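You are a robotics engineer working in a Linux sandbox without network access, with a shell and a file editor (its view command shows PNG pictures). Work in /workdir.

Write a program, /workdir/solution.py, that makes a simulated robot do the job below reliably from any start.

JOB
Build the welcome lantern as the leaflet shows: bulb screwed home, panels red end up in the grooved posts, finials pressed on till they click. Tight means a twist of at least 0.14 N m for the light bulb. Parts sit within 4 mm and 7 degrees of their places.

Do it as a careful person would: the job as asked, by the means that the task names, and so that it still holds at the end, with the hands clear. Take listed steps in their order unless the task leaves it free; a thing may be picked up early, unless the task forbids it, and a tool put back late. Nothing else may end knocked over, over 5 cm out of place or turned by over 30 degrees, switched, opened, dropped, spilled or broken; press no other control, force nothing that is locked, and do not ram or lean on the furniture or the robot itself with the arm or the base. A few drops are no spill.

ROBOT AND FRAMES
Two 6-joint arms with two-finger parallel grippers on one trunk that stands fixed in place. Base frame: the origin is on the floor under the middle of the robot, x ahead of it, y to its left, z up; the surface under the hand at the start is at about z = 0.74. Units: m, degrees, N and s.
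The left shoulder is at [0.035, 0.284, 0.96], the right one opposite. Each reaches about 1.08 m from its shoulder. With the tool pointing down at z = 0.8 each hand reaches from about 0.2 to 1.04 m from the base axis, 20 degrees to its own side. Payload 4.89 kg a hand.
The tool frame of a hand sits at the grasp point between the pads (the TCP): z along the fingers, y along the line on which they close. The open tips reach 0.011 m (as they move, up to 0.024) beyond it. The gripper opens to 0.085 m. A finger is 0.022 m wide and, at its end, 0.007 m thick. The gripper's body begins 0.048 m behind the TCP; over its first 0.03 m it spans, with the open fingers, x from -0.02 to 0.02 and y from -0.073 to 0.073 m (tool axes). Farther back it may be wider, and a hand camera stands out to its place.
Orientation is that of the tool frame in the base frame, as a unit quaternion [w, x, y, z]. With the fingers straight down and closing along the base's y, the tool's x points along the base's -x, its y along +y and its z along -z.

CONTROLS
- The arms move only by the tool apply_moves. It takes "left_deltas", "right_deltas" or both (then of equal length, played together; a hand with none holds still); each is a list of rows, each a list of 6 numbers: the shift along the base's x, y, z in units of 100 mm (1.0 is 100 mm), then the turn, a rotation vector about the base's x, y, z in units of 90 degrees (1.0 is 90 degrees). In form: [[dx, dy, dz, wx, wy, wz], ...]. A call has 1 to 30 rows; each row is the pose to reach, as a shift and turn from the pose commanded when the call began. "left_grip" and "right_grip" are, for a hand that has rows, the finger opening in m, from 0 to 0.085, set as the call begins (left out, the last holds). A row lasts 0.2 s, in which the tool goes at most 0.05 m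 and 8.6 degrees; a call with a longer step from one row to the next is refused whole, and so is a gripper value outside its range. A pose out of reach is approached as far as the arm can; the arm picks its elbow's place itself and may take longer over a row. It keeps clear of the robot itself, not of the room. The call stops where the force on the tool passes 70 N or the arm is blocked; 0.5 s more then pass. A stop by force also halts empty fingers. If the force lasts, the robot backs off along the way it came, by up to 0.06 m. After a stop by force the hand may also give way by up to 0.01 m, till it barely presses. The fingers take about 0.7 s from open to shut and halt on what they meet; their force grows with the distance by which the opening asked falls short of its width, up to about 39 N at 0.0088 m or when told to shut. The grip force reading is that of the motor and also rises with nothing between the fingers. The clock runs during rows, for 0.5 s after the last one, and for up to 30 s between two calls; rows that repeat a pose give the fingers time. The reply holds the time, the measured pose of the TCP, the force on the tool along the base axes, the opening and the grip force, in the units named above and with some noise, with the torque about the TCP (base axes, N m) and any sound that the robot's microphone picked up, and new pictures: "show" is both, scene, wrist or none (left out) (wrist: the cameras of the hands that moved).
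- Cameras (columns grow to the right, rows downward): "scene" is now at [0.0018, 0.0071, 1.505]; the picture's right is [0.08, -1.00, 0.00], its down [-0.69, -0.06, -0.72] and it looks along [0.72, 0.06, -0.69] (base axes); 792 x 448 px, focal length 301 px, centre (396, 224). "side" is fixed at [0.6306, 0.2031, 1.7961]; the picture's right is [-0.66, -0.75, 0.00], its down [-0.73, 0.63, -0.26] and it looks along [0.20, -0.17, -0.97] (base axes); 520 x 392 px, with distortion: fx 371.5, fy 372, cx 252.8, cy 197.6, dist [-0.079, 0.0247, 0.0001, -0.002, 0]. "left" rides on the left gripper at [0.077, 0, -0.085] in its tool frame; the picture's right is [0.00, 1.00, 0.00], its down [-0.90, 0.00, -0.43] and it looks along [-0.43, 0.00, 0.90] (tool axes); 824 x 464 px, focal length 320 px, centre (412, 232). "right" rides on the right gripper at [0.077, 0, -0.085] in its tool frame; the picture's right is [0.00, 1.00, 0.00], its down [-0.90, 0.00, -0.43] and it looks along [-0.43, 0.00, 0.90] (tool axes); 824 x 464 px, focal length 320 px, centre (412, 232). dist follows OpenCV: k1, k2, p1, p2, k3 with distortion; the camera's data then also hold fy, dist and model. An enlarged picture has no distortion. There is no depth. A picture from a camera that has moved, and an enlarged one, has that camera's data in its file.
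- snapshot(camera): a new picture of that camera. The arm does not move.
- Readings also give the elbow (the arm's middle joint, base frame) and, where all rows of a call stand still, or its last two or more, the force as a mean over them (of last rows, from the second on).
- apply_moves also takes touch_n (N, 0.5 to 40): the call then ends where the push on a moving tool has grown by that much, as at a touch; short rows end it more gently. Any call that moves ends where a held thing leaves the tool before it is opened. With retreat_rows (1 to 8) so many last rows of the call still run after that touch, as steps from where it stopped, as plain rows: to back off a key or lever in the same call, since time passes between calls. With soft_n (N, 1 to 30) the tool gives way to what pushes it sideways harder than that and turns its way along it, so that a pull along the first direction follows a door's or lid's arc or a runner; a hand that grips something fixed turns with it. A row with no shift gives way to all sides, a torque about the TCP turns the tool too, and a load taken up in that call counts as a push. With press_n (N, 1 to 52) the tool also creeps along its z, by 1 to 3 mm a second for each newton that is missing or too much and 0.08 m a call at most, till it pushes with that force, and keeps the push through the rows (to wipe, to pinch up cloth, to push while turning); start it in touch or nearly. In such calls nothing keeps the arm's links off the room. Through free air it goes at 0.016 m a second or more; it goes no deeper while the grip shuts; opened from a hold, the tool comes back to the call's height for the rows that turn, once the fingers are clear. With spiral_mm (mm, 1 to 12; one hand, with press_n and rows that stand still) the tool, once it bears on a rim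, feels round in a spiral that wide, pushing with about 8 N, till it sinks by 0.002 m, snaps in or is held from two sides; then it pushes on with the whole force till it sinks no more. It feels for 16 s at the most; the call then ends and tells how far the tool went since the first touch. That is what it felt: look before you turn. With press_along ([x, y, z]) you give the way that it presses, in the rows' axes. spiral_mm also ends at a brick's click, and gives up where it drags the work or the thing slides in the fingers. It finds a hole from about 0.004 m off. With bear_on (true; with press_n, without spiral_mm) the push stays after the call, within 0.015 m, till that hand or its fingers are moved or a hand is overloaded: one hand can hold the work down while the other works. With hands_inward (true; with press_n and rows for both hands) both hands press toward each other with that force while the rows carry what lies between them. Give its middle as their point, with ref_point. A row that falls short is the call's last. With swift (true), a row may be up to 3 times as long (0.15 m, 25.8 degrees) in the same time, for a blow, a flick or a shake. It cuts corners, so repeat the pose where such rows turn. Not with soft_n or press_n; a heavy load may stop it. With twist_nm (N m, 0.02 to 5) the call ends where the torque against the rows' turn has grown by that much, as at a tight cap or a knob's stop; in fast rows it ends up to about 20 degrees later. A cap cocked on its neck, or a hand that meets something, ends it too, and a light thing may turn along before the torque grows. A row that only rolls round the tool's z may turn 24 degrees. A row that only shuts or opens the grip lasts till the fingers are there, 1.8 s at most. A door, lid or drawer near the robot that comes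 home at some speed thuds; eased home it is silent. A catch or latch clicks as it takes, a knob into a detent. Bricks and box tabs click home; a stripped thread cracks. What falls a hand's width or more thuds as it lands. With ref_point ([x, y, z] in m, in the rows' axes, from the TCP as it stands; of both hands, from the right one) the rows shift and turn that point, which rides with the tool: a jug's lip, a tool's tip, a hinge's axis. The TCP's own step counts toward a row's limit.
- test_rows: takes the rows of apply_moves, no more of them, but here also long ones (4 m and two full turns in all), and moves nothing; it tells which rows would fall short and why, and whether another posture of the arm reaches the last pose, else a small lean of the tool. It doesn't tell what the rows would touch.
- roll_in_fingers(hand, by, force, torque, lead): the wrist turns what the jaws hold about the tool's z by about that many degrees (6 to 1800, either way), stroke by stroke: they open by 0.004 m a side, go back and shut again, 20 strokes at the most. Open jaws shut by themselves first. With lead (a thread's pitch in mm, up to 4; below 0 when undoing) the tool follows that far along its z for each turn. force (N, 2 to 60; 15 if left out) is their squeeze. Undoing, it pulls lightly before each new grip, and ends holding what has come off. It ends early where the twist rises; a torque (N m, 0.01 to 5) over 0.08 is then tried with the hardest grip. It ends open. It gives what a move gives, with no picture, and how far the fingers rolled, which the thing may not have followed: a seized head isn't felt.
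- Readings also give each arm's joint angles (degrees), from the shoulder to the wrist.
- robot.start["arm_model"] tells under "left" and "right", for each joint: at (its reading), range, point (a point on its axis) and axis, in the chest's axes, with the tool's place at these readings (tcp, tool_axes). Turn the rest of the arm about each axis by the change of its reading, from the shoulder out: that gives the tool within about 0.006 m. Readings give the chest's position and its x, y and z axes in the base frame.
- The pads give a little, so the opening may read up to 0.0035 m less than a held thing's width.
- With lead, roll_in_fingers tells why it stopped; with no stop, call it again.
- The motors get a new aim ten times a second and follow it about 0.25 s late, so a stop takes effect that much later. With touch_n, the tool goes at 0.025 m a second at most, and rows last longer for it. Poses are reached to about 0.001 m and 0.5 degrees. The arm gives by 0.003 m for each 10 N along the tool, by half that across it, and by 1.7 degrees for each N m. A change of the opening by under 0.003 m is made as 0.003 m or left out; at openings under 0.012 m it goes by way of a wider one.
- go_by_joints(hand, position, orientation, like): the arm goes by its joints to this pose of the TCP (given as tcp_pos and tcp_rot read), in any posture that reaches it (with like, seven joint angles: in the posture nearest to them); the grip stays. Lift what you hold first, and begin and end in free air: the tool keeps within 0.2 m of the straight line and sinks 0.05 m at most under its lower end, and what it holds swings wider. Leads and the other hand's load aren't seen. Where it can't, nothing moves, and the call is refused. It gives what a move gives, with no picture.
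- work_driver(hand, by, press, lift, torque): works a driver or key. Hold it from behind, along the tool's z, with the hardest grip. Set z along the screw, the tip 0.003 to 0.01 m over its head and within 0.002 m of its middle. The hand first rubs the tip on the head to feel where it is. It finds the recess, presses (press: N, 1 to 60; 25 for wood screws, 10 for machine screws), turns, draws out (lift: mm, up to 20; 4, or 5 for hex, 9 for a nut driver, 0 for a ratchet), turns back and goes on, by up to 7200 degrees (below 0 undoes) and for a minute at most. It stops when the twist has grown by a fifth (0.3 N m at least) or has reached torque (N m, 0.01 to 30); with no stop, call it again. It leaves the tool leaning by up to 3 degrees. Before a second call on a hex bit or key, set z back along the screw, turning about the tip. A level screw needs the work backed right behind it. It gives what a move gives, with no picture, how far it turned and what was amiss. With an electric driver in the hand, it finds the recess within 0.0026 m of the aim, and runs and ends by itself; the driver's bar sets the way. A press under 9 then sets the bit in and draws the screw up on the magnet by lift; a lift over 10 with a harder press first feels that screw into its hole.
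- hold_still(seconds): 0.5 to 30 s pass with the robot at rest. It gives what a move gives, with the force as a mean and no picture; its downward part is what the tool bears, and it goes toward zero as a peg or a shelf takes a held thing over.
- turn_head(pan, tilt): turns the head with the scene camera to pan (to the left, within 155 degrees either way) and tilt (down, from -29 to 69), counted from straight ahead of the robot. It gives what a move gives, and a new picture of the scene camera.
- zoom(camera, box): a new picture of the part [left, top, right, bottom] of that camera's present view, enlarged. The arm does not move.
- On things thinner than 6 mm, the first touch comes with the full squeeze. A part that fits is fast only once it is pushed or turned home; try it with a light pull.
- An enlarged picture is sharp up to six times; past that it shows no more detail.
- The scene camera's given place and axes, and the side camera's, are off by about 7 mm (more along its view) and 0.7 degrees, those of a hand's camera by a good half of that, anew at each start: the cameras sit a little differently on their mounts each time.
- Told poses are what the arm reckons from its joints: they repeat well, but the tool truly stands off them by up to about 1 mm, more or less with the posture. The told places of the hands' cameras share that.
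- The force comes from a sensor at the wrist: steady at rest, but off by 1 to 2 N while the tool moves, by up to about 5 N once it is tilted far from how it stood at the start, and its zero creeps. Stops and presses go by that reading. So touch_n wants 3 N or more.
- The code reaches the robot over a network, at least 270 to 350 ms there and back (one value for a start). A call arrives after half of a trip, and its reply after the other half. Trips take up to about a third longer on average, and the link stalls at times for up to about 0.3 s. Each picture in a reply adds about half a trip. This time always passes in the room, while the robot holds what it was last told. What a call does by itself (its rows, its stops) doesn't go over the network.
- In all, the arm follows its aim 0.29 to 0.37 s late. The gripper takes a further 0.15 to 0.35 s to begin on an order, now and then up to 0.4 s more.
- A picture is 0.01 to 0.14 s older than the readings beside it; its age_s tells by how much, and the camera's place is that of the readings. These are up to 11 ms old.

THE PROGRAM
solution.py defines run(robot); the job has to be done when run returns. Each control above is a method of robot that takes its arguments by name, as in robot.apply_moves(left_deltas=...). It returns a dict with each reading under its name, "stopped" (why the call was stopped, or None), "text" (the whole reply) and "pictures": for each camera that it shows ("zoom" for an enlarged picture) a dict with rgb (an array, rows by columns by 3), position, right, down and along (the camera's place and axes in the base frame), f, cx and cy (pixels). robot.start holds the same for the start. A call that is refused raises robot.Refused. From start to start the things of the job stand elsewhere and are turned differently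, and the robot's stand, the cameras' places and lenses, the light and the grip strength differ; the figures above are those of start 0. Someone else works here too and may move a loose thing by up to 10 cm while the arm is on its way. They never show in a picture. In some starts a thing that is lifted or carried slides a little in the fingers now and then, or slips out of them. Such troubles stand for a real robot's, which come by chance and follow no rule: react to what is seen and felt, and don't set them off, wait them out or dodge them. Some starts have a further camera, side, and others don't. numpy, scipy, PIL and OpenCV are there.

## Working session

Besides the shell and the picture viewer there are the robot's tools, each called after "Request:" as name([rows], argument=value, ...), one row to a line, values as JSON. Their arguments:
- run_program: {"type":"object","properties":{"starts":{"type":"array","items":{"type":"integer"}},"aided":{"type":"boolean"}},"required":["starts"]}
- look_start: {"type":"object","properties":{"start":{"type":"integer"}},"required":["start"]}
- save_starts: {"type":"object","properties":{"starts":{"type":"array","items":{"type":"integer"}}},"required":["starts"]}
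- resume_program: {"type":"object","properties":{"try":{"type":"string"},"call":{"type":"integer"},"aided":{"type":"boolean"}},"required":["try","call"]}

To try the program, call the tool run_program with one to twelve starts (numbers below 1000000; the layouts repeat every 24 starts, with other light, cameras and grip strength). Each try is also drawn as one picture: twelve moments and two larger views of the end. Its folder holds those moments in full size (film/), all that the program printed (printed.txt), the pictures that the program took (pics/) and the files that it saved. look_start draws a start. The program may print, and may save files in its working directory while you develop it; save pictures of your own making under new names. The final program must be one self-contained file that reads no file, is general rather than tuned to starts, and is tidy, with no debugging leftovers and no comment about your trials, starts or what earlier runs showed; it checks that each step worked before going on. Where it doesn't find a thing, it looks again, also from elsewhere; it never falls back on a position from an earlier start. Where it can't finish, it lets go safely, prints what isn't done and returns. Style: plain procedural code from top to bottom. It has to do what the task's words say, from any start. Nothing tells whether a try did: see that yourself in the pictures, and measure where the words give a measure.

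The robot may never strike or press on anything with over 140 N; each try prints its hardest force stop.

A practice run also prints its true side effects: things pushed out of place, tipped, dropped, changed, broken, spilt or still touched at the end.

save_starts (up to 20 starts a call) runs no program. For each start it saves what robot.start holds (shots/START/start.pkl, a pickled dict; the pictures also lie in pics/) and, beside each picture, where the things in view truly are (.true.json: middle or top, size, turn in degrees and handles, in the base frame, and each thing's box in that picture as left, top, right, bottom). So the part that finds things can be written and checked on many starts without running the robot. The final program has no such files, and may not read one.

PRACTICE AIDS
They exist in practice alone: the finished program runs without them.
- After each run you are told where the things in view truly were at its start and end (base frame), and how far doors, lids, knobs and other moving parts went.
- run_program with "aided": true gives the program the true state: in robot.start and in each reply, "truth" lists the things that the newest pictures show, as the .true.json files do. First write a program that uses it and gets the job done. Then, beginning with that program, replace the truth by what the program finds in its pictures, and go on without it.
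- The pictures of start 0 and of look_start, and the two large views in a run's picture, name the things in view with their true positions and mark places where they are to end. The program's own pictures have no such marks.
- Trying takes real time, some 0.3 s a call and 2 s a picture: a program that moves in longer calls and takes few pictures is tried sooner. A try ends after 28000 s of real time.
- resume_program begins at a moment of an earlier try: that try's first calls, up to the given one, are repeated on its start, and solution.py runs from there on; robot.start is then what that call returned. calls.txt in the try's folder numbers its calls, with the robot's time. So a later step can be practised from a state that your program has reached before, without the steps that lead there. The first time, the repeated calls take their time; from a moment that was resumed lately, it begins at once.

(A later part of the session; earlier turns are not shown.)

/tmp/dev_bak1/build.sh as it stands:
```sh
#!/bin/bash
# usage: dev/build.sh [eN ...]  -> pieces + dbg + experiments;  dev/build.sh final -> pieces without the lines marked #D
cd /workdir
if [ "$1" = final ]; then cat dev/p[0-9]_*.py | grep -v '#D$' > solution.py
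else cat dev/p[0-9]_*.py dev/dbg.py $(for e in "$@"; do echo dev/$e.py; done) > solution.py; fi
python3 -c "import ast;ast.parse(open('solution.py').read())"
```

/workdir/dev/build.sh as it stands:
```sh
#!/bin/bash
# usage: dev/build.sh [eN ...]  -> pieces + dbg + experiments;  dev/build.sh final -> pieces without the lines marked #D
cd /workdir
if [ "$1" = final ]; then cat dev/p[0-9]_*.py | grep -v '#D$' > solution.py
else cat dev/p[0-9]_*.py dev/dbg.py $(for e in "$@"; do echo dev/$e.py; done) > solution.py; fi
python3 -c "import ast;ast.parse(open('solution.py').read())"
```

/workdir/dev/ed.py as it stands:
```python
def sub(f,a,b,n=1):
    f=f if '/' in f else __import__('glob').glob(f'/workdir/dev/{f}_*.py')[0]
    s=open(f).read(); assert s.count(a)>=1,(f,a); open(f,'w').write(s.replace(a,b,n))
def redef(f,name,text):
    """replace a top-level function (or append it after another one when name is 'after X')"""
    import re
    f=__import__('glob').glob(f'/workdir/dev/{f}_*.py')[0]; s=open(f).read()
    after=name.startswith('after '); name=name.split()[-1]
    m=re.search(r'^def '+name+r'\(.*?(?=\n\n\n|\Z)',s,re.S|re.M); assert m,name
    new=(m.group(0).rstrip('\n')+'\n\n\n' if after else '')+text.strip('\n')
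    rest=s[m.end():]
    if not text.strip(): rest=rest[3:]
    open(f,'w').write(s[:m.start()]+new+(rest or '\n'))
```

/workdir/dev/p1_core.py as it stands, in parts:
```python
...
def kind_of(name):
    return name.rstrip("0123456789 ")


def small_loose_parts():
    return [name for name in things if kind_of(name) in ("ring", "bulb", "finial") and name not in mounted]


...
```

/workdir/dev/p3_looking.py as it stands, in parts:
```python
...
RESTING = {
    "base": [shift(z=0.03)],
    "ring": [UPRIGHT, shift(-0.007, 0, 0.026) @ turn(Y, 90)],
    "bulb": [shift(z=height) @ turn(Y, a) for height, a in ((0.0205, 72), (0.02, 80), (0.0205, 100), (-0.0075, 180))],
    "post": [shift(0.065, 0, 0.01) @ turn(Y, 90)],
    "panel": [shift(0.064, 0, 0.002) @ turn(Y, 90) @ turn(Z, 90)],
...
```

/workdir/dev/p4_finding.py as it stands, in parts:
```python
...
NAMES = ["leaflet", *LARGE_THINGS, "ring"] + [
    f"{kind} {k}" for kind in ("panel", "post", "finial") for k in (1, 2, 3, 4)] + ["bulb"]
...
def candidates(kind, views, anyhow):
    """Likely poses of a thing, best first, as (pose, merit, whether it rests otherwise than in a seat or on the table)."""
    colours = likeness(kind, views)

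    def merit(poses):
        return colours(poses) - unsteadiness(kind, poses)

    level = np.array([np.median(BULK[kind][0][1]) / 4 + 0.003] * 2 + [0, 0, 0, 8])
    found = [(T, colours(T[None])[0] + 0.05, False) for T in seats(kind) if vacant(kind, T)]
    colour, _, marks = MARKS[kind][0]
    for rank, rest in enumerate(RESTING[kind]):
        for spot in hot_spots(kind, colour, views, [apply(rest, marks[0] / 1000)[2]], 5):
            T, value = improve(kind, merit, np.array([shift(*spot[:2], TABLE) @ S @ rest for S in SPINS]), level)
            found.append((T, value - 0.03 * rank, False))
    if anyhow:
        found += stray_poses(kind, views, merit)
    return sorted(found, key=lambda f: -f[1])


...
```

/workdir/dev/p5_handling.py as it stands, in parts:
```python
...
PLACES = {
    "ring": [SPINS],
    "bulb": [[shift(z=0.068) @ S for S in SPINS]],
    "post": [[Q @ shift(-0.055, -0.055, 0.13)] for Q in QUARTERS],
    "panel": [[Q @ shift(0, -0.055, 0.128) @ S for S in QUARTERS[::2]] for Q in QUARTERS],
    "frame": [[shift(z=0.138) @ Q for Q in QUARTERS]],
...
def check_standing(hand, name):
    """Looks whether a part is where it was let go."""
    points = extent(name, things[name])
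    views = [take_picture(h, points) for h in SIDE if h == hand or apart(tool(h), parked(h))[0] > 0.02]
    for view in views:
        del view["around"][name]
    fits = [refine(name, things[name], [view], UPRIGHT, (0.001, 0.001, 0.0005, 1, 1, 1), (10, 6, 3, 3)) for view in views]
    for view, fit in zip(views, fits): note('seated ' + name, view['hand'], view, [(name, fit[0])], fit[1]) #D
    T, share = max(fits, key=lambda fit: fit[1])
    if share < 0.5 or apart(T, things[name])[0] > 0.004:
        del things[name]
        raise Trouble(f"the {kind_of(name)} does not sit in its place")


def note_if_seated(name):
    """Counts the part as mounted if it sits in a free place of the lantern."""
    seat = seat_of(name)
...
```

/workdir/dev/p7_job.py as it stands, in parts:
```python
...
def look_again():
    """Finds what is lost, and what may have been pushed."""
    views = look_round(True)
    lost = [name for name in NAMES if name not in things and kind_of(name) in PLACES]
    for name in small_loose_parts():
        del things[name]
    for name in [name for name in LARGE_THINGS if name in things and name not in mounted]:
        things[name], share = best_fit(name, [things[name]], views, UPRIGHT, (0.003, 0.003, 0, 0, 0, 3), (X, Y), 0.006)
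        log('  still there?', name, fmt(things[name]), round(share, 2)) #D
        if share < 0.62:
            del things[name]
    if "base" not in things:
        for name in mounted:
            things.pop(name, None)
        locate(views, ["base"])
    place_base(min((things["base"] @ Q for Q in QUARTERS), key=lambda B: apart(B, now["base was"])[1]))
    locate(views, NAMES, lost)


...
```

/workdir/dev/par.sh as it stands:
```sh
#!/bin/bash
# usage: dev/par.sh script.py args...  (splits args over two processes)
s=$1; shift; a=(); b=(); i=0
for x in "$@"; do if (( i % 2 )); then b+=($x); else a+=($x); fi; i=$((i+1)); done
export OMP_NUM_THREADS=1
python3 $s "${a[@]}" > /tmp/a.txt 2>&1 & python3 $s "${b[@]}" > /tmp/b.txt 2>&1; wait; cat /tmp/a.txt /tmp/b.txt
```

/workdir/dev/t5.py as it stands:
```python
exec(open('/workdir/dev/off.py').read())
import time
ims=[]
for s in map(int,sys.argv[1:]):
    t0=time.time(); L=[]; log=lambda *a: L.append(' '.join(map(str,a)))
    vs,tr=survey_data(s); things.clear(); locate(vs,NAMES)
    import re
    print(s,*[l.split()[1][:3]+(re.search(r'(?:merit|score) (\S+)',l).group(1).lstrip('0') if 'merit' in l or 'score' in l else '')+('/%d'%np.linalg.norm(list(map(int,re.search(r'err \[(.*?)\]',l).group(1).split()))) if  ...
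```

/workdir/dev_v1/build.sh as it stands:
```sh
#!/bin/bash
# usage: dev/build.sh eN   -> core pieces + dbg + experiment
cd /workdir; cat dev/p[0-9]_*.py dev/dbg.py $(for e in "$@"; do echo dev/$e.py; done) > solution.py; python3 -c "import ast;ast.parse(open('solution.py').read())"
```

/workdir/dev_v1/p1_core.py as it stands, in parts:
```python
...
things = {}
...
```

```bash
cd /workdir; python3 - <<'E'
exec(open('dev/ed.py').read())
sub('p4','''    for rank, rest in enumerate(RESTING[kind]):
        for spot''','''    for rank, rest in enumerate(RESTING[kind][:1] if kind == "frame" and not anyhow else RESTING[kind]):
        for spot''')
sub('p7','''    lost = [name for name in NAMES if name not in things and kind_of(name) in PLACES]
    for name in small_loose_parts():
        del things[name]
    for name in [name for name in LARGE''','''    for name in [name for name in LARGE''')
sub('p7','''            del things[name]
    if "base" not in things:
        for name in mounted:''','''            del things[name]
    lost = [name for name in NAMES if name not in things and kind_of(name) in PLACES and name not in mounted]
    for name in small_loose_parts():
        del things[name]
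    if "base" not in things:
        for name in mounted:''')
E
time dev/par.sh dev/t5.py 28 30 32 25; cat dev/t10.py; cat dev/t13.py; cat dev/t14.py
```

```text
28 lea.57 bas1.50/3 fra1.48/3 pan1.36 pan/4 pan/4 pan/4 pan/4 pos1.32 pos/3 pos/3 pos/3 pos/4 rin.85/1 fin.81/5 fin.78/2 fin.77/3 fin.69/3 bul.65/2 15s
32 lea.51 bas1.29/13 fra1.31/5 pan.98 pan/4 pan/5 pan/8 pan/11 pos1.14 pos/9 pos/8 pos/9 pos/8 rin.57/10 fin.76/10 fin.69/9 fin.55/10 fin.51/9 bul.58/11 15s
30 lea.56 bas1.40/2 fra1.40/3 pan1.21 pan/0 pan/5 pan/0 pan/0 pos1.35 pos/7 pos/7 pos/8 pos/7 rin.87/1 fin.77/5 fin.75/4 fin.75/2 fin.70/1 bul.74/6 15s
25 lea.62 bas1.57/1 fra1.50/2 pan1.40 pan/4 pan/3 pan/3 pan/5 pos1.42 pos/2 pos/2 pos/2 pos/2 rin.88/5 fin.81/3 fin.81/5 fin.80/4 fin.80/6 bul.77/7 15s
# replay all examine sequences of runs; print the weak or wrong ones
exec(open('/workdir/dev/off.py').read())
import re,time
def sequences(run):
    seq=[]
    for f in sorted(glob.glob(f'runs/{run}/v*examine*.pkl')):
        k=int(os.path.basename(f)[1:4]); nm=re.sub(r'(\d)$',r' \1',f.split('examine')[1][:-4])
        if seq and (k!=seq[-1][0]+1 or nm!=seq[-1][1]): yield seq; seq=[]
        seq.append((k,nm,f))
    if seq: yield seq
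for a in sys.argv[1:]:
    run,*only=a.split(':'); out=[]; t0=time.time()
    def note(tag,hand,view,items,share):
        e=nearest_truth(*items[0]); err=np.linalg.norm(list(map(int,re.search(r'\[(.*?)\]',e).group(1).split()))) if e else 0
        out.append(share)
        if only or share<0.62 or err>2.5: print(run,k,len(vs),tag,fmt(items[0][1]),round(share,2),e)
    for seq in sequences(run):
        if only and seq[0][0] not in map(int,only): continue
        vs=[]
        for k,name,f in seq:
            v=loadview(f); now['truth']=v['truth']
            if vs and (v['hand']!=vs[-1]['hand'] or np.ptp(vs[-1]['robot'][:4,:3],axis=0).max()<0.08): vs=[]
            if not vs: things.clear(); things.update(v['around'])
            vs.append(v)
            try: examine(name,vs)
            except Trouble: break
    print(run,len(out),'median',np.median(out).round(2),'%.0fs'%(time.time()-t0))
# planning only: a post lies somewhere on the table
exec(open('/workdir/dev/sim.py').read().split("if __name__")[0])
for a in sys.argv[1:]:
    k=int(a); setup(k%12); go(until='post 4' if k%2 else 'post 1'); nm='post 4' if k%2 else 'post 1'
    save=(dict(things),dict(mounted)); rng=np.random.default_rng(k)
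    for i in range(6):
        things.clear(); things.update(save[0]); mounted.clear(); mounted.update(save[1]); place_base(things['base']); tries.clear(); LOG.clear(); held.clear()
        for h in SIDE: settool(h,parked(h))
        scatter(nm,rng,((.58,-.3),(1.0,.45)),0.004,RESTING['post'][0]@turn(Z,90*rng.integers(4))); where=fmt(things[nm]); t0=time.time(); out=[]
        for _ in range(4):
            if nm in mounted: break
            try: mount(nm)
            except Trouble as e: out.append(str(e)); come_clear(); break
        print(k,where,'ok' if nm in mounted else out,[ 'aside' if 'set down' in l else l.split('lean')[1].split()[0] for l in LOG if 'set down' in l or '  grip' in l],'%.0fs'%(time.time()-t0),flush=True)
# planning only: a panel lies flat somewhere on the table
exec(open('/workdir/dev/sim.py').read().split("if __name__")[0])
def best_fit(name,guesses,*a): return guesses[0],1
for a in sys.argv[1:]:
    k=int(a); nm='panel 4' if k%2 else 'panel 1'; setup(k%12); go(until=nm)
    save=(dict(things),dict(mounted)); rng=np.random.default_rng(k)
    for i in range(4):
        things.clear(); things.update(save[0]); mounted.clear(); mounted.update(save[1]); place_base(things['base']); tries.clear(); LOG.clear(); held.clear()
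        for h in SIDE: settool(h,parked(h))
        scatter(nm,rng,((.58,-.45),(1.0,.25)),0.002); where='%.0f %.2f %.2f'%flat_state(things[nm]); t0=time.time(); out=[]
        for _ in range(6):
            if nm in mounted: break
            try: mount(nm)
            except Trouble as e: out.append(str(e)); pickle.dump((things,mounted,now['table'],nm),open(f'/tmp/f{k}_{i}.pkl','wb')); come_clear(); break
        print(k,where,'ok' if nm in mounted else out,[ 'aside' if 'set down' in l else l.split(']')[1].split('[')[0].strip() if 'stroke' in l else l.split(None,3)[3].split('[')[0] for l in LOG if 'set down' in l or '  grip' in l or 'stroke' in l],'%.0fs'%(time.time()-t0),flush=True)
real	0m30.628s
user	0m57.666s
sys	0m2.740s
```

```bash
cd /workdir; dev/build.sh; (export OMP_NUM_THREADS=1; nohup python3 dev/t13.py 0 1 2 3 4 5 6 7 > /tmp/t13.txt 2>&1; nohup python3 dev/t14.py 0 1 2 3 4 5 > /tmp/t14.txt 2>&1) > /dev/null 2>&1 &
```

```text
(no output)
```

Request:
run_program(starts=[96,97,98,99,100,101,102,103,104,105,106,107], aided=true)

```text
start 96: the program ran to its end; ended at 1577 s after 660 calls; force stops 0; side effects: none; picture: runs/025_start96/film.png
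truly, at the start (base frame, m): lantern base middle [0.751, 0.0, 0.768], turned -118.0 degrees; brass ring middle [0.634, -0.237, 0.747], turned -141.0 degrees; grooved post middle [0.871, 0.449, 0.828], turned -89.0 degrees; silk panel middle [0.863, -0.198, 0.809], turned -2.0 degrees; grooved post middle [0.872, 0.399, 0.828], turned 1.0 degrees; silk panel middle [0.861, -0.248, 0.809], turned -2.0 degrees; grooved post middle [0.873, 0.349, 0.828], turned -89.0 degrees; silk panel middle [0.859, -0.298, 0.809], turned -2.0 degrees; grooved post middle [0.874, 0.299, 0.828], turned 91.0 degrees; silk panel middle [0.858, -0.343, 0.809], turned -2.0 degrees; top frame middle [0.694, 0.281, 0.758], turned -96.0 degrees; light bulb middle [0.932, 0.159, 0.756], turned 88.0 degrees; brass finial middle [0.726, 0.149, 0.749], turned -85.0 degrees; brass finial middle [1.037, 0.008, 0.749], turned 134.0 degrees; brass finial middle [0.651, -0.134, 0.749], turned -126.0 degrees; brass finial middle [0.64, -0.329, 0.749], turned -75.0 degrees
truly, at the end (base frame, m): lantern base middle [0.71, 0.001, 0.768], turned -129.0 degrees; brass ring middle [0.71, 0.0, 0.777], turned -147.0 degrees; grooved post middle [0.719, -0.076, 0.836], turned 52.0 degrees; silk panel middle [0.667, 0.036, 0.834], turned 51.0 degrees; grooved post middle [0.702, 0.078, 0.836], turned -130.0 degrees; silk panel middle [0.753, -0.034, 0.834], turned 51.0 degrees; grooved post middle [0.788, 0.009, 0.836], turned 141.0 degrees; silk panel middle [0.676, -0.042, 0.834], turned -39.0 degrees; grooved post middle [0.633, -0.008, 0.836], turned -39.0 degrees; silk panel middle [0.745, 0.043, 0.834], turned -39.0 degrees; top frame middle [0.71, 0.001, 0.904], turned -129.0 degrees; light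 bulb middle [0.71, 0.001, 0.815], turned 17.0 degrees; brass finial middle [0.633, -0.008, 0.921], turned -174.0 degrees; brass finial middle [0.702, 0.078, 0.921], turned 5.0 degrees; brass finial middle [0.719, -0.076, 0.921], turned -58.0 degrees; brass finial middle [0.788, 0.009, 0.921], turned -159.0 degrees
The lantern is built.

start 97: the program ran to its end; ended at 1542 s after 599 calls; force stops 0; side effects: none; picture: runs/025_start97/film.png
truly, at the start (base frame, m): lantern base middle [0.868, 0.058, 0.768], turned -9.0 degrees; brass ring middle [0.676, 0.11, 0.747], turned 85.0 degrees; grooved post middle [0.952, 0.393, 0.828], turned -114.0 degrees; silk panel middle [0.894, -0.173, 0.809], turned 9.0 degrees; grooved post middle [0.932, 0.347, 0.828], turned -24.0 degrees; silk panel middle [0.902, -0.223, 0.809], turned 9.0 degrees; grooved post middle [0.912, 0.301, 0.828], turned -114.0 degrees; silk panel middle [0.909, -0.272, 0.809], turned 9.0 degrees; grooved post middle [0.891, 0.255, 0.828], turned 66.0 degrees; silk panel middle [0.916, -0.316, 0.809], turned 9.0 degrees; top frame middle [0.713, 0.255, 0.758], turned -84.0 degrees; light bulb middle [0.718, -0.021, 0.756], turned -147.0 degrees; brass finial middle [0.758, -0.218, 0.749], turned -74.0 degrees; brass finial middle [0.611, -0.099, 0.749], turned 18.0 degrees; brass finial middle [0.616, -0.236, 0.752], turned -110.0 degrees; brass finial middle [0.778, -0.279, 0.749], turned 76.0 degrees
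truly, at the end (base frame, m): lantern base middle [0.71, 0.0, 0.768], turned -10.0 degrees; brass ring middle [0.71, 0.0, 0.777], turned 126.0 degrees; grooved post middle [0.755, -0.063, 0.836], turned 80.0 degrees; silk panel middle [0.701, -0.054, 0.834], turned -9.0 degrees; grooved post middle [0.665, 0.063, 0.836], turned -100.0 degrees; silk panel middle [0.656, 0.009, 0.834], turned 80.0 degrees; grooved post middle [0.774, 0.046, 0.836], turned 170.0 degrees; silk panel middle [0.72, 0.055, 0.834], turned -10.0 degrees; grooved post middle [0.647, -0.045, 0.836], turned -10.0 degrees; silk panel middle [0.764, -0.009, 0.834], turned 80.0 degrees; top frame middle [0.71, 0.001, 0.904], turned -100.0 degrees; light bulb middle [0.71, 0.0, 0.815], turned 34.0 degrees; brass finial middle [0.647, -0.045, 0.921], turned -157.0 degrees; brass finial middle [0.755, -0.063, 0.921], turned -55.0 degrees; brass finial middle [0.774, 0.046, 0.921], turned -80.0 degrees; brass finial middle [0.665, 0.063, 0.921], turned 128.0 degrees
The lantern is built.

start 98: the program ran to its end; ended at 1652 s after 676 calls; force stops 0; side effects: none; picture: runs/025_start98/film.png
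truly, at the start (base frame, m): lantern base middle [0.849, 0.062, 0.768], turned -171.0 degrees; brass ring middle [0.825, 0.29, 0.747], turned 91.0 degrees; grooved post middle [0.926, 0.452, 0.828], turned -93.0 degrees; silk panel middle [0.853, -0.148, 0.809], turned 1.0 degrees; grooved post middle [0.923, 0.402, 0.828], turned -3.0 degrees; silk panel middle [0.855, -0.198, 0.809], turned 1.0 degrees; grooved post middle [0.921, 0.352, 0.828], turned -93.0 degrees; silk panel middle [0.856, -0.248, 0.809], turned 1.0 degrees; grooved post middle [0.918, 0.302, 0.828], turned 87.0 degrees; silk panel middle [0.857, -0.293, 0.809], turned 1.0 degrees; top frame middle [0.703, 0.362, 0.758], turned -87.0 degrees; light bulb middle [0.755, 0.238, 0.756], turned 44.0 degrees; brass finial middle [0.789, -0.076, 0.749], turned 0.0 degrees; brass finial middle [0.97, -0.059, 0.749], turned 3.0 degrees; brass finial middle [0.667, -0.207, 0.752], turned -73.0 degrees; brass finial middle [0.752, -0.222, 0.749], turned 58.0 degrees
truly, at the end (base frame, m): lantern base middle [0.711, 0.0, 0.768], turned 178.0 degrees; brass ring middle [0.711, 0.0, 0.777], turned 33.0 degrees; grooved post middle [0.654, -0.053, 0.836], turned -3.0 degrees; silk panel middle [0.709, -0.055, 0.834], turned -2.0 degrees; grooved post middle [0.763, -0.057, 0.836], turned 88.0 degrees; silk panel middle [0.656, 0.001, 0.834], turned 88.0 degrees; grooved post middle [0.767, 0.053, 0.836], turned 178.0 degrees; silk panel middle [0.765, -0.003, 0.834], turned 88.0 degrees; grooved post middle [0.658, 0.056, 0.836], turned -92.0 degrees; silk panel middle [0.713, 0.054, 0.834], turned -2.0 degrees; top frame middle [0.711, 0.0, 0.904], turned -92.0 degrees; light bulb middle [0.711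, 0.0, 0.815], turned 147.0 degrees; brass finial middle [0.658, 0.056, 0.921], turned 117.0 degrees; brass finial middle [0.654, -0.053, 0.921], turned -167.0 degrees; brass finial middle [0.763, -0.057, 0.921], turned -134.0 degrees; brass finial middle [0.768, 0.053, 0.921], turned -20.0 degrees
finial 3: the finial is not where it was seen
The lantern is built.

start 99: the program ran to its end; ended at 2008 s after 691 calls; force stops 0; side effects: none; picture: runs/025_start99/film.png
truly, at the start (base frame, m): lantern base middle [0.839, 0.019, 0.768], turned 170.0 degrees; brass ring middle [0.706, -0.079, 0.747], turned -104.0 degrees; grooved post middle [0.878, 0.36, 0.828], turned -87.0 degrees; silk panel middle [0.93, -0.25, 0.809], turned 8.0 degrees; grooved post middle [0.881, 0.31, 0.828], turned 3.0 degrees; silk panel middle [0.937, -0.299, 0.809], turned 8.0 degrees; grooved post middle [0.884, 0.26, 0.828], turned -87.0 degrees; silk panel middle [0.944, -0.349, 0.809], turned 8.0 degrees; grooved post middle [0.886, 0.211, 0.828], turned 93.0 degrees; silk panel middle [0.95, -0.393, 0.809], turned 8.0 degrees; top frame middle [0.724, 0.235, 0.758], turned -104.0 degrees; light bulb middle [0.966, 0.157, 0.756], turned -159.0 degrees; brass finial middle [0.868, -0.123, 0.749], turned 61.0 degrees; brass finial middle [0.998, -0.129, 0.749], turned 3.0 degrees; brass finial middle [0.696, -0.213, 0.752], turned -90.0 degrees; brass finial middle [0.67, -0.395, 0.749], turned -37.0 degrees
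truly, at the end (base frame, m): lantern base middle [0.71, 0.0, 0.768], turned 168.0 degrees; brass ring middle [0.71, 0.0, 0.777], turned -92.0 degrees; grooved post middle [0.645, -0.043, 0.836], turned -11.0 degrees; silk panel middle [0.7, -0.053, 0.834], turned -12.0 degrees; grooved post middle [0.667, 0.065, 0.836], turned -102.0 degrees; silk panel middle [0.656, 0.012, 0.834], turned 79.0 degrees; grooved post middle [0.753, -0.065, 0.836], turned 78.0 degrees; silk panel middle [0.721, 0.053, 0.834], turned -12.0 degrees; grooved post middle [0.775, 0.042, 0.836], turned 169.0 degrees; silk panel middle [0.862, -0.312, 0.759], turned 8.0 degrees; top frame middle [0.724, 0.235, 0.758], turned -104.0 degrees; light bulb middle [0.71, 0.0, 0.815], turned 66.0 degrees; brass finial middle [0.868, -0.123, 0.749], turned 61.0 degrees; brass finial middle [0.998, -0.129, 0.749], turned 3.0 degrees; brass finial middle [0.696, -0.213, 0.752], turned -90.0 degrees; brass finial middle [0.67, -0.395, 0.749], turned -37.0 degrees
panel 4: the panel slipped out of the fingers
Not done: frame, panel 4, finial 1, finial 2, finial 3, finial 4

start 100: the program ran to its end; ended at 2833 s after 1112 calls; force stops 0; side effects: none; picture: runs/025_start100/film.png
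truly, at the start (base frame, m): lantern base middle [0.813, -0.089, 0.768], turned -73.0 degrees; brass ring middle [0.676, -0.295, 0.747], turned 33.0 degrees; grooved post middle [0.862, 0.286, 0.828], turned -90.0 degrees; silk panel middle [0.943, -0.308, 0.809], turned -22.0 degrees; grooved post middle [0.862, 0.236, 0.828], turned 0.0 degrees; silk panel middle [0.924, -0.354, 0.809], turned -22.0 degrees; grooved post middle [0.862, 0.186, 0.828], turned -90.0 degrees; silk panel middle [0.905, -0.4, 0.809], turned -22.0 degrees; grooved post middle [0.863, 0.136, 0.828], turned 90.0 degrees; silk panel middle [0.888, -0.441, 0.809], turned -22.0 degrees; top frame middle [0.672, 0.142, 0.758], turned -95.0 degrees; light bulb middle [0.981, 0.132, 0.756], turned -16.0 degrees; brass finial middle [0.745, -0.231, 0.749], turned -61.0 degrees; brass finial middle [0.666, -0.069, 0.749], turned -42.0 degrees; brass finial middle [0.69, -0.236, 0.752], turned -91.0 degrees; brass finial middle [0.632, -0.448, 0.749], turned 174.0 degrees
truly, at the end (base frame, m): lantern base middle [0.709, -0.059, 0.768], turned -77.0 degrees; brass ring middle [0.709, -0.059, 0.777], turned 33.0 degrees; grooved post middle [0.643, -0.018, 0.836], turned -77.0 degrees; silk panel middle [0.655, -0.071, 0.834], turned 103.0 degrees; grooved post middle [0.774, -0.1, 0.836], turned 103.0 degrees; silk panel middle [0.721, -0.113, 0.834], turned 13.0 degrees; grooved post middle [0.75, 0.007, 0.836], turned -168.0 degrees; silk panel middle [0.696, -0.006, 0.834], turned 13.0 degrees; grooved post middle [0.667, -0.125, 0.836], turned 13.0 degrees; silk panel middle [0.762, -0.047, 0.834], turned 103.0 degrees; top frame middle [0.708, -0.06, 0.904], turned -77.0 degrees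; light bulb middle [0.709, -0.059, 0.815], turned 142.0 degrees; brass finial middle [0.667, -0.125, 0.921], turned -138.0 degrees; brass finial middle [0.643, -0.018, 0.921], turned 120.0 degrees; brass finial middle [0.75, 0.007, 0.921], turned -106.0 degrees; brass finial middle [0.774, -0.1, 0.921], turned -166.0 degrees
post 3: a pose is out of reach
post 3: the post is not where it was seen
post 3: the post is not where it was seen
post 3: the post is not where it was seen
post 4: the post is not where it was seen
post 4: the post is not where it was seen
post 4: the post is not where it was seen
post 4: the post is not where it was seen
post 3: the post is not where it was seen
post 4: the post is not where it was seen
finial 1: the finial slipped out of the fingers
finial 4: the finial does not go into its place
finial 4: the finial does not go into its place
The lantern is built.

start 101: the program ran to its end; ended at 1705 s after 719 calls; force stops 0; side effects: none; picture: runs/025_start101/film.png
truly, at the start (base frame, m): lantern base middle [0.718, 0.118, 0.768], turned -84.0 degrees; brass ring middle [0.607, 0.375, 0.747], turned 5.0 degrees; grooved post middle [0.904, 0.436, 0.828], turned -84.0 degrees; silk panel middle [0.889, -0.069, 0.809], turned -12.0 degrees; grooved post middle [0.91, 0.386, 0.828], turned 6.0 degrees; silk panel middle [0.878, -0.118, 0.809], turned -12.0 degrees; grooved post middle [0.915, 0.336, 0.828], turned -84.0 degrees; silk panel middle [0.868, -0.167, 0.809], turned -12.0 degrees; grooved post middle [0.92, 0.286, 0.828], turned 96.0 degrees; silk panel middle [0.858, -0.21, 0.809], turned -12.0 degrees; top frame middle [0.759, 0.327, 0.758], turned -76.0 degrees; light bulb middle [0.889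, 0.059, 0.756], turned -43.0 degrees; brass finial middle [0.904, 0.162, 0.749], turned -101.0 degrees; brass finial middle [0.99, 0.132, 0.749], turned -75.0 degrees; brass finial middle [0.674, -0.041, 0.749], turned 157.0 degrees; brass finial middle [0.783, -0.32, 0.749], turned -10.0 degrees
truly, at the end (base frame, m): lantern base middle [0.711, 0.0, 0.768], turned -83.0 degrees; brass ring middle [0.711, 0.0, 0.777], turned -36.0 degrees; grooved post middle [0.663, -0.061, 0.836], turned 7.0 degrees; silk panel middle [0.717, -0.055, 0.834], turned 7.0 degrees; grooved post middle [0.65, 0.048, 0.836], turned -84.0 degrees; silk panel middle [0.656, -0.006, 0.834], turned 97.0 degrees; grooved post middle [0.759, 0.061, 0.836], turned -174.0 degrees; silk panel middle [0.704, 0.055, 0.834], turned 7.0 degrees; grooved post middle [0.772, -0.048, 0.836], turned 98.0 degrees; silk panel middle [0.764, 0.007, 0.834], turned 97.0 degrees; top frame middle [0.71, 0.0, 0.904], turned -83.0 degrees; light bulb middle [0.711, 0.0, 0.815], turned 134.0 degrees; brass finial middle [0.65, 0.048, 0.921], turned 154.0 degrees; brass finial middle [0.663, -0.061, 0.921], turned -128.0 degrees; brass finial middle [0.759, 0.061, 0.921], turned -42.0 degrees; brass finial middle [0.772, -0.048, 0.921], turned -60.0 degrees
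finial 4: the finial does not go into its place
The lantern is built.

start 102: the program ran to its end; ended at 1890 s after 718 calls; force stops 0; side effects: none; picture: runs/025_start102/film.png
truly, at the start (base frame, m): lantern base middle [0.893, -0.014, 0.768], turned 148.0 degrees; brass ring middle [0.734, -0.095, 0.747], turned -12.0 degrees; grooved post middle [0.908, 0.452, 0.828], turned -96.0 degrees; silk panel middle [0.944, -0.213, 0.809], turned -40.0 degrees; grooved post middle [0.903, 0.402, 0.828], turned -6.0 degrees; silk panel middle [0.912, -0.252, 0.809], turned -40.0 degrees; grooved post middle [0.898, 0.352, 0.828], turned -96.0 degrees; silk panel middle [0.88, -0.29, 0.809], turned -40.0 degrees; grooved post middle [0.892, 0.302, 0.828], turned 84.0 degrees; silk panel middle [0.851, -0.324, 0.809], turned -40.0 degrees; top frame middle [0.725, 0.209, 0.758], turned -88.0 degrees; light bulb middle [0.956, 0.275, 0.762], turned 15.0 degrees; brass finial middle [0.702, 0.053, 0.749], turned 68.0 degrees; brass finial middle [0.611, -0.006, 0.749], turned -63.0 degrees; brass finial middle [0.642, -0.249, 0.752], turned -62.0 degrees; brass finial middle [0.712, -0.397, 0.749], turned -155.0 degrees
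truly, at the end (base frame, m): lantern base middle [0.71, 0.0, 0.768], turned 148.0 degrees; brass ring middle [0.711, 0.0, 0.777], turned -8.0 degrees; grooved post middle [0.727, -0.077, 0.836], turned 59.0 degrees; silk panel middle [0.756, -0.03, 0.834], turned 58.0 degrees; grooved post middle [0.693, 0.075, 0.836], turned -123.0 degrees; silk panel middle [0.739, 0.045, 0.834], turned -32.0 degrees; grooved post middle [0.786, 0.017, 0.836], turned 148.0 degrees; silk panel middle [0.663, 0.029, 0.834], turned 58.0 degrees; grooved post middle [0.634, -0.018, 0.836], turned -33.0 degrees; silk panel middle [0.681, -0.048, 0.834], turned -32.0 degrees; top frame middle [0.71, -0.001, 0.904], turned -123.0 degrees; light bulb middle [0.71, 0.0, 0.815], turned 25.0 degrees; brass finial middle [0.727, -0.077, 0.921], turned 178.0 degrees; brass finial middle [0.786, 0.017, 0.921], turned 100.0 degrees; brass finial middle [0.693, 0.075, 0.921], turned -34.0 degrees; brass finial middle [0.634, -0.018, 0.921], turned -169.0 degrees
bulb: the fingers did not close on the bulb
post 3: the post slipped out of the fingers
finial 4: the finial slipped out of the fingers
The lantern is built.

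start 103: the program ran to its end; ended at 2102 s after 821 calls; force stops 0; side effects: none; picture: runs/025_start103/film.png
truly, at the start (base frame, m): lantern base middle [0.814, -0.088, 0.768], turned 111.0 degrees; brass ring middle [0.682, -0.231, 0.747], turned 75.0 degrees; grooved post middle [0.958, 0.327, 0.828], turned -94.0 degrees; silk panel middle [0.924, -0.279, 0.809], turned -13.0 degrees; grooved post middle [0.955, 0.277, 0.828], turned -4.0 degrees; silk panel middle [0.913, -0.328, 0.809], turned -13.0 degrees; grooved post middle [0.951, 0.227, 0.828], turned -94.0 degrees; silk panel middle [0.902, -0.377, 0.809], turned -13.0 degrees; grooved post middle [0.948, 0.178, 0.828], turned 86.0 degrees; silk panel middle [0.892, -0.42, 0.809], turned -13.0 degrees; top frame middle [0.69, 0.23, 0.758], turned -63.0 degrees; light bulb middle [0.67, 0.056, 0.756], turned -57.0 degrees; brass finial middle [0.775, -0.221, 0.749], turned 123.0 degrees; brass finial middle [0.955, -0.035, 0.749], turned 165.0 degrees; brass finial middle [0.621, -0.215, 0.752], turned -59.0 degrees; brass finial middle [0.748, -0.357, 0.749], turned 0.0 degrees
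truly, at the end (base frame, m): lantern base middle [0.711, 0.0, 0.768], turned 108.0 degrees; brass ring middle [0.711, 0.001, 0.777], turned 64.0 degrees; grooved post middle [0.641, 0.036, 0.836], turned -72.0 degrees; silk panel middle [0.762, 0.017, 0.834], turned 108.0 degrees; grooved post middle [0.675, -0.069, 0.836], turned 18.0 degrees; silk panel middle [0.727, -0.052, 0.834], turned 18.0 degrees; grooved post middle [0.746, 0.069, 0.836], turned -162.0 degrees; silk panel middle [0.693, 0.052, 0.834], turned 18.0 degrees; grooved post middle [0.779, -0.036, 0.836], turned 108.0 degrees; silk panel middle [0.657, -0.017, 0.834], turned 108.0 degrees; top frame middle [0.71, 0.001, 0.904], turned -73.0 degrees; light bulb middle [0.711, 0.0, 0.815], turned -28.0 degrees; brass finial middle [0.641, 0.036, 0.921], turned -39.0 degrees; brass finial middle [0.746, 0.069, 0.921], turned -85.0 degrees; brass finial middle [0.675, -0.069, 0.921], turned -40.0 degrees; brass finial middle [0.779, -0.036, 0.921], turned -70.0 degrees
panel 4: the panel slipped out of the fingers
finial 1: the finial is not where it was seen
finial 4: the finial is not where it was seen
finial 4: the finial slipped out of the fingers
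The lantern is built.

start 104: the program ran to its end; ended at 1981 s after 799 calls; force stops 0; side effects: none; picture: runs/025_start104/film.png
truly, at the start (base frame, m): lantern base middle [0.874, 0.068, 0.768], turned -100.0 degrees; brass ring middle [0.845, -0.128, 0.747], turned -66.0 degrees; grooved post middle [0.908, 0.422, 0.828], turned -85.0 degrees; silk panel middle [0.888, -0.232, 0.809], turned 17.0 degrees; grooved post middle [0.912, 0.372, 0.828], turned 5.0 degrees; silk panel middle [0.902, -0.28, 0.809], turned 17.0 degrees; grooved post middle [0.916, 0.323, 0.828], turned -85.0 degrees; silk panel middle [0.917, -0.328, 0.809], turned 17.0 degrees; grooved post middle [0.921, 0.273, 0.828], turned 95.0 degrees; silk panel middle [0.929, -0.371, 0.809], turned 17.0 degrees; top frame middle [0.692, 0.278, 0.758], turned -117.0 degrees; light bulb middle [0.679, 0.105, 0.756], turned 20.0 degrees; brass finial middle [0.766, -0.159, 0.749], turned -25.0 degrees; brass finial middle [0.646, -0.041, 0.749], turned 47.0 degrees; brass finial middle [0.778, -0.253, 0.749], turned -12.0 degrees; brass finial middle [0.788, -0.406, 0.749], turned -74.0 degrees
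truly, at the end (base frame, m): lantern base middle [0.718, 0.003, 0.768], turned -100.0 degrees; brass ring middle [0.718, 0.004, 0.777], turned -55.0 degrees; grooved post middle [0.655, -0.041, 0.836], turned -9.0 degrees; silk panel middle [0.709, -0.05, 0.834], turned -9.0 degrees; grooved post middle [0.762, -0.06, 0.836], turned 80.0 degrees; silk panel middle [0.771, -0.005, 0.834], turned 80.0 degrees; grooved post middle [0.781, 0.049, 0.836], turned 170.0 degrees; silk panel middle [0.727, 0.058, 0.834], turned -9.0 degrees; grooved post middle [0.673, 0.067, 0.836], turned -100.0 degrees; silk panel middle [0.664, 0.013, 0.834], turned 81.0 degrees; top frame middle [0.717, 0.004, 0.904], turned -100.0 degrees; light bulb middle [0.718, 0.003, 0.815], turned -167.0 degrees; brass finial middle [0.655, -0.041, 0.921], turned -156.0 degrees; brass finial middle [0.673, 0.067, 0.921], turned -117.0 degrees; brass finial middle [0.762, -0.06, 0.921], turned -158.0 degrees; brass finial middle [0.781, 0.049, 0.921], turned -160.0 degrees
base: the base slipped out of the fingers
finial 1: the right hand did not arrive: None
finial 1: the right hand did not arrive: None
finial 1: the right hand did not arrive: None
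finial 1: the right hand did not arrive: None
finial 3: the finial does not go into its place
finial 4: the finial is not where it was seen
The lantern is built.

start 105: the program ran to its end; ended at 973 s after 373 calls; force stops 0; side effects: none; picture: runs/025_start105/film.png
truly, at the start (base frame, m): lantern base middle [0.844, -0.065, 0.768], turned -102.0 degrees; brass ring middle [0.635, -0.26, 0.747], turned -80.0 degrees; grooved post middle [0.88, 0.351, 0.828], turned -92.0 degrees; silk panel middle [0.863, -0.262, 0.809], turned 0.0 degrees; grooved post middle [0.878, 0.301, 0.828], turned -2.0 degrees; silk panel middle [0.864, -0.312, 0.809], turned 0.0 degrees; grooved post middle [0.876, 0.251, 0.828], turned -92.0 degrees; silk panel middle [0.864, -0.362, 0.809], turned 0.0 degrees; grooved post middle [0.874, 0.201, 0.828], turned 88.0 degrees; silk panel middle [0.864, -0.407, 0.809], turned 0.0 degrees; top frame middle [0.702, 0.204, 0.758], turned -106.0 degrees; light bulb middle [1.003, 0.096, 0.756], turned 78.0 degrees; brass finial middle [0.928, -0.182, 0.749], turned 84.0 degrees; brass finial middle [0.7, -0.13, 0.749], turned -161.0 degrees; brass finial middle [0.706, -0.344, 0.749], turned -165.0 degrees; brass finial middle [0.748, -0.388, 0.749], turned -100.0 degrees
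truly, at the end (base frame, m): lantern base middle [0.71, -0.01, 0.768], turned -97.0 degrees; brass ring middle [0.711, -0.009, 0.777], turned -87.0 degrees; grooved post middle [0.88, 0.351, 0.828], turned -92.0 degrees; silk panel middle [0.863, -0.262, 0.809], turned 0.0 degrees; grooved post middle [0.878, 0.301, 0.828], turned -2.0 degrees; silk panel middle [0.864, -0.312, 0.809], turned 0.0 degrees; grooved post middle [0.876, 0.251, 0.828], turned -92.0 degrees; silk panel middle [0.864, -0.362, 0.809], turned 0.0 degrees; grooved post middle [0.874, 0.201, 0.828], turned 88.0 degrees; silk panel middle [0.864, -0.407, 0.809], turned 0.0 degrees; top frame middle [0.703, 0.204, 0.758], turned -106.0 degrees; light bulb middle [0.703, 0.088, 0.756], turned -100.0 degrees; brass finial middle [0.928, -0.182, 0.749], turned 84.0 degrees; brass finial middle [0.732, -0.273, 0.749], turned -39.0 degrees; brass finial middle [0.706, -0.344, 0.749], turned -165.0 degrees; brass finial middle [0.748, -0.388, 0.749], turned -100.0 degrees
bulb: the bulb does not go into its place
bulb: the bulb is out of reach
bulb: the bulb is out of reach
bulb: the bulb is out of reach
bulb: the bulb is out of reach
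bulb: the bulb is out of reach
bulb: the bulb is out of reach
bulb: the bulb is out of reach
bulb: the bulb is out of reach
bulb: the bulb is out of reach
bulb: the bulb is out of reach
bulb: the bulb is out of reach
Not done: frame, panel 1, panel 2, panel 3, panel 4, post 1, post 2, post 3, post 4, finial 1, finial 2, finial 3, finial 4, bulb

start 106: the program ran to its end; ended at 1590 s after 618 calls; force stops 0; side effects: none; picture: runs/025_start106/film.png
truly, at the start (base frame, m): lantern base middle [0.809, -0.04, 0.768], turned 32.0 degrees; brass ring middle [0.787, -0.195, 0.747], turned -36.0 degrees; grooved post middle [0.89, 0.316, 0.828], turned -83.0 degrees; silk panel middle [0.899, -0.291, 0.809], turned -1.0 degrees; grooved post middle [0.897, 0.266, 0.828], turned 7.0 degrees; silk panel middle [0.898, -0.341, 0.809], turned -1.0 degrees; grooved post middle [0.903, 0.216, 0.828], turned -83.0 degrees; silk panel middle [0.897, -0.391, 0.809], turned -1.0 degrees; grooved post middle [0.909, 0.167, 0.828], turned 97.0 degrees; silk panel middle [0.896, -0.436, 0.809], turned -1.0 degrees; top frame middle [0.695, 0.173, 0.758], turned -98.0 degrees; light bulb middle [0.988, 0.041, 0.756], turned 79.0 degrees; brass finial middle [0.667, -0.014, 0.749], turned 76.0 degrees; brass finial middle [0.704, -0.228, 0.749], turned 139.0 degrees; brass finial middle [0.678, -0.291, 0.749], turned 38.0 degrees; brass finial middle [0.723, -0.508, 0.749], turned -94.0 degrees
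truly, at the end (base frame, m): lantern base middle [0.71, -0.03, 0.768], turned 36.0 degrees; brass ring middle [0.71, -0.03, 0.777], turned -68.0 degrees; grooved post middle [0.699, -0.106, 0.836], turned 37.0 degrees; silk panel middle [0.744, -0.074, 0.834], turned 36.0 degrees; grooved post middle [0.722, 0.047, 0.836], turned -145.0 degrees; silk panel middle [0.677, 0.015, 0.834], turned 37.0 degrees; grooved post middle [0.787, -0.041, 0.836], turned 127.0 degrees; silk panel middle [0.667, -0.063, 0.834], turned -53.0 degrees; grooved post middle [0.634, -0.018, 0.836], turned -54.0 degrees; silk panel middle [0.754, 0.003, 0.834], turned -54.0 degrees; top frame middle [0.71, -0.03, 0.904], turned -144.0 degrees; light bulb middle [0.71, -0.03, 0.815], turned -165.0 degrees; brass finial middle [0.634, -0.018, 0.921], turned 122.0 degrees; brass finial middle [0.699, -0.106, 0.921], turned -98.0 degrees; brass finial middle [0.787, -0.041, 0.921], turned -155.0 degrees; brass finial middle [0.722, 0.047, 0.921], turned -92.0 degrees
finial 3: the finial slipped out of the fingers
The lantern is built.

start 107: the program ran to its end; ended at 1584 s after 641 calls; force stops 0; side effects: none; picture: runs/025_start107/film.png
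truly, at the start (base frame, m): lantern base middle [0.859, 0.147, 0.768], turned -151.0 degrees; brass ring middle [0.896, -0.006, 0.747], turned 103.0 degrees; grooved post middle [0.925, 0.523, 0.828], turned -107.0 degrees; silk panel middle [0.874, -0.098, 0.809], turned -4.0 degrees; grooved post middle [0.91, 0.475, 0.828], turned -17.0 degrees; silk panel middle [0.871, -0.148, 0.809], turned -4.0 degrees; grooved post middle [0.895, 0.428, 0.828], turned -107.0 degrees; silk panel middle [0.867, -0.198, 0.809], turned -4.0 degrees; grooved post middle [0.88, 0.38, 0.828], turned 73.0 degrees; silk panel middle [0.864, -0.242, 0.809], turned -4.0 degrees; top frame middle [0.708, 0.419, 0.758], turned -67.0 degrees; light bulb middle [0.669, 0.203, 0.756], turned -124.0 degrees; brass finial middle [0.606, 0.004, 0.749], turned 151.0 degrees; brass finial middle [0.715, 0.035, 0.749], turned -53.0 degrees; brass finial middle [0.705, -0.139, 0.749], turned 178.0 degrees; brass finial middle [1.006, -0.302, 0.749], turned -112.0 degrees
truly, at the end (base frame, m): lantern base middle [0.71, 0.001, 0.768], turned -154.0 degrees; brass ring middle [0.709, 0.001, 0.777], turned 81.0 degrees; grooved post middle [0.783, -0.024, 0.836], turned 117.0 degrees; silk panel middle [0.661, -0.023, 0.834], turned -64.0 degrees; grooved post middle [0.637, 0.026, 0.836], turned -64.0 degrees; silk panel middle [0.686, 0.05, 0.834], turned 26.0 degrees; grooved post middle [0.735, 0.074, 0.836], turned -155.0 degrees; silk panel middle [0.759, 0.024, 0.834], turned -64.0 degrees; grooved post middle [0.685, -0.072, 0.836], turned 26.0 degrees; silk panel middle [0.734, -0.048, 0.834], turned 26.0 degrees; top frame middle [0.71, 0.001, 0.904], turned -155.0 degrees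; light bulb middle [0.71, 0.001, 0.815], turned 174.0 degrees; brass finial middle [0.784, -0.024, 0.921], turned 138.0 degrees; brass finial middle [0.637, 0.026, 0.921], turned -9.0 degrees; brass finial middle [0.735, 0.074, 0.921], turned -155.0 degrees; brass finial middle [0.685, -0.072, 0.921], turned -55.0 degrees
The lantern is built.
```

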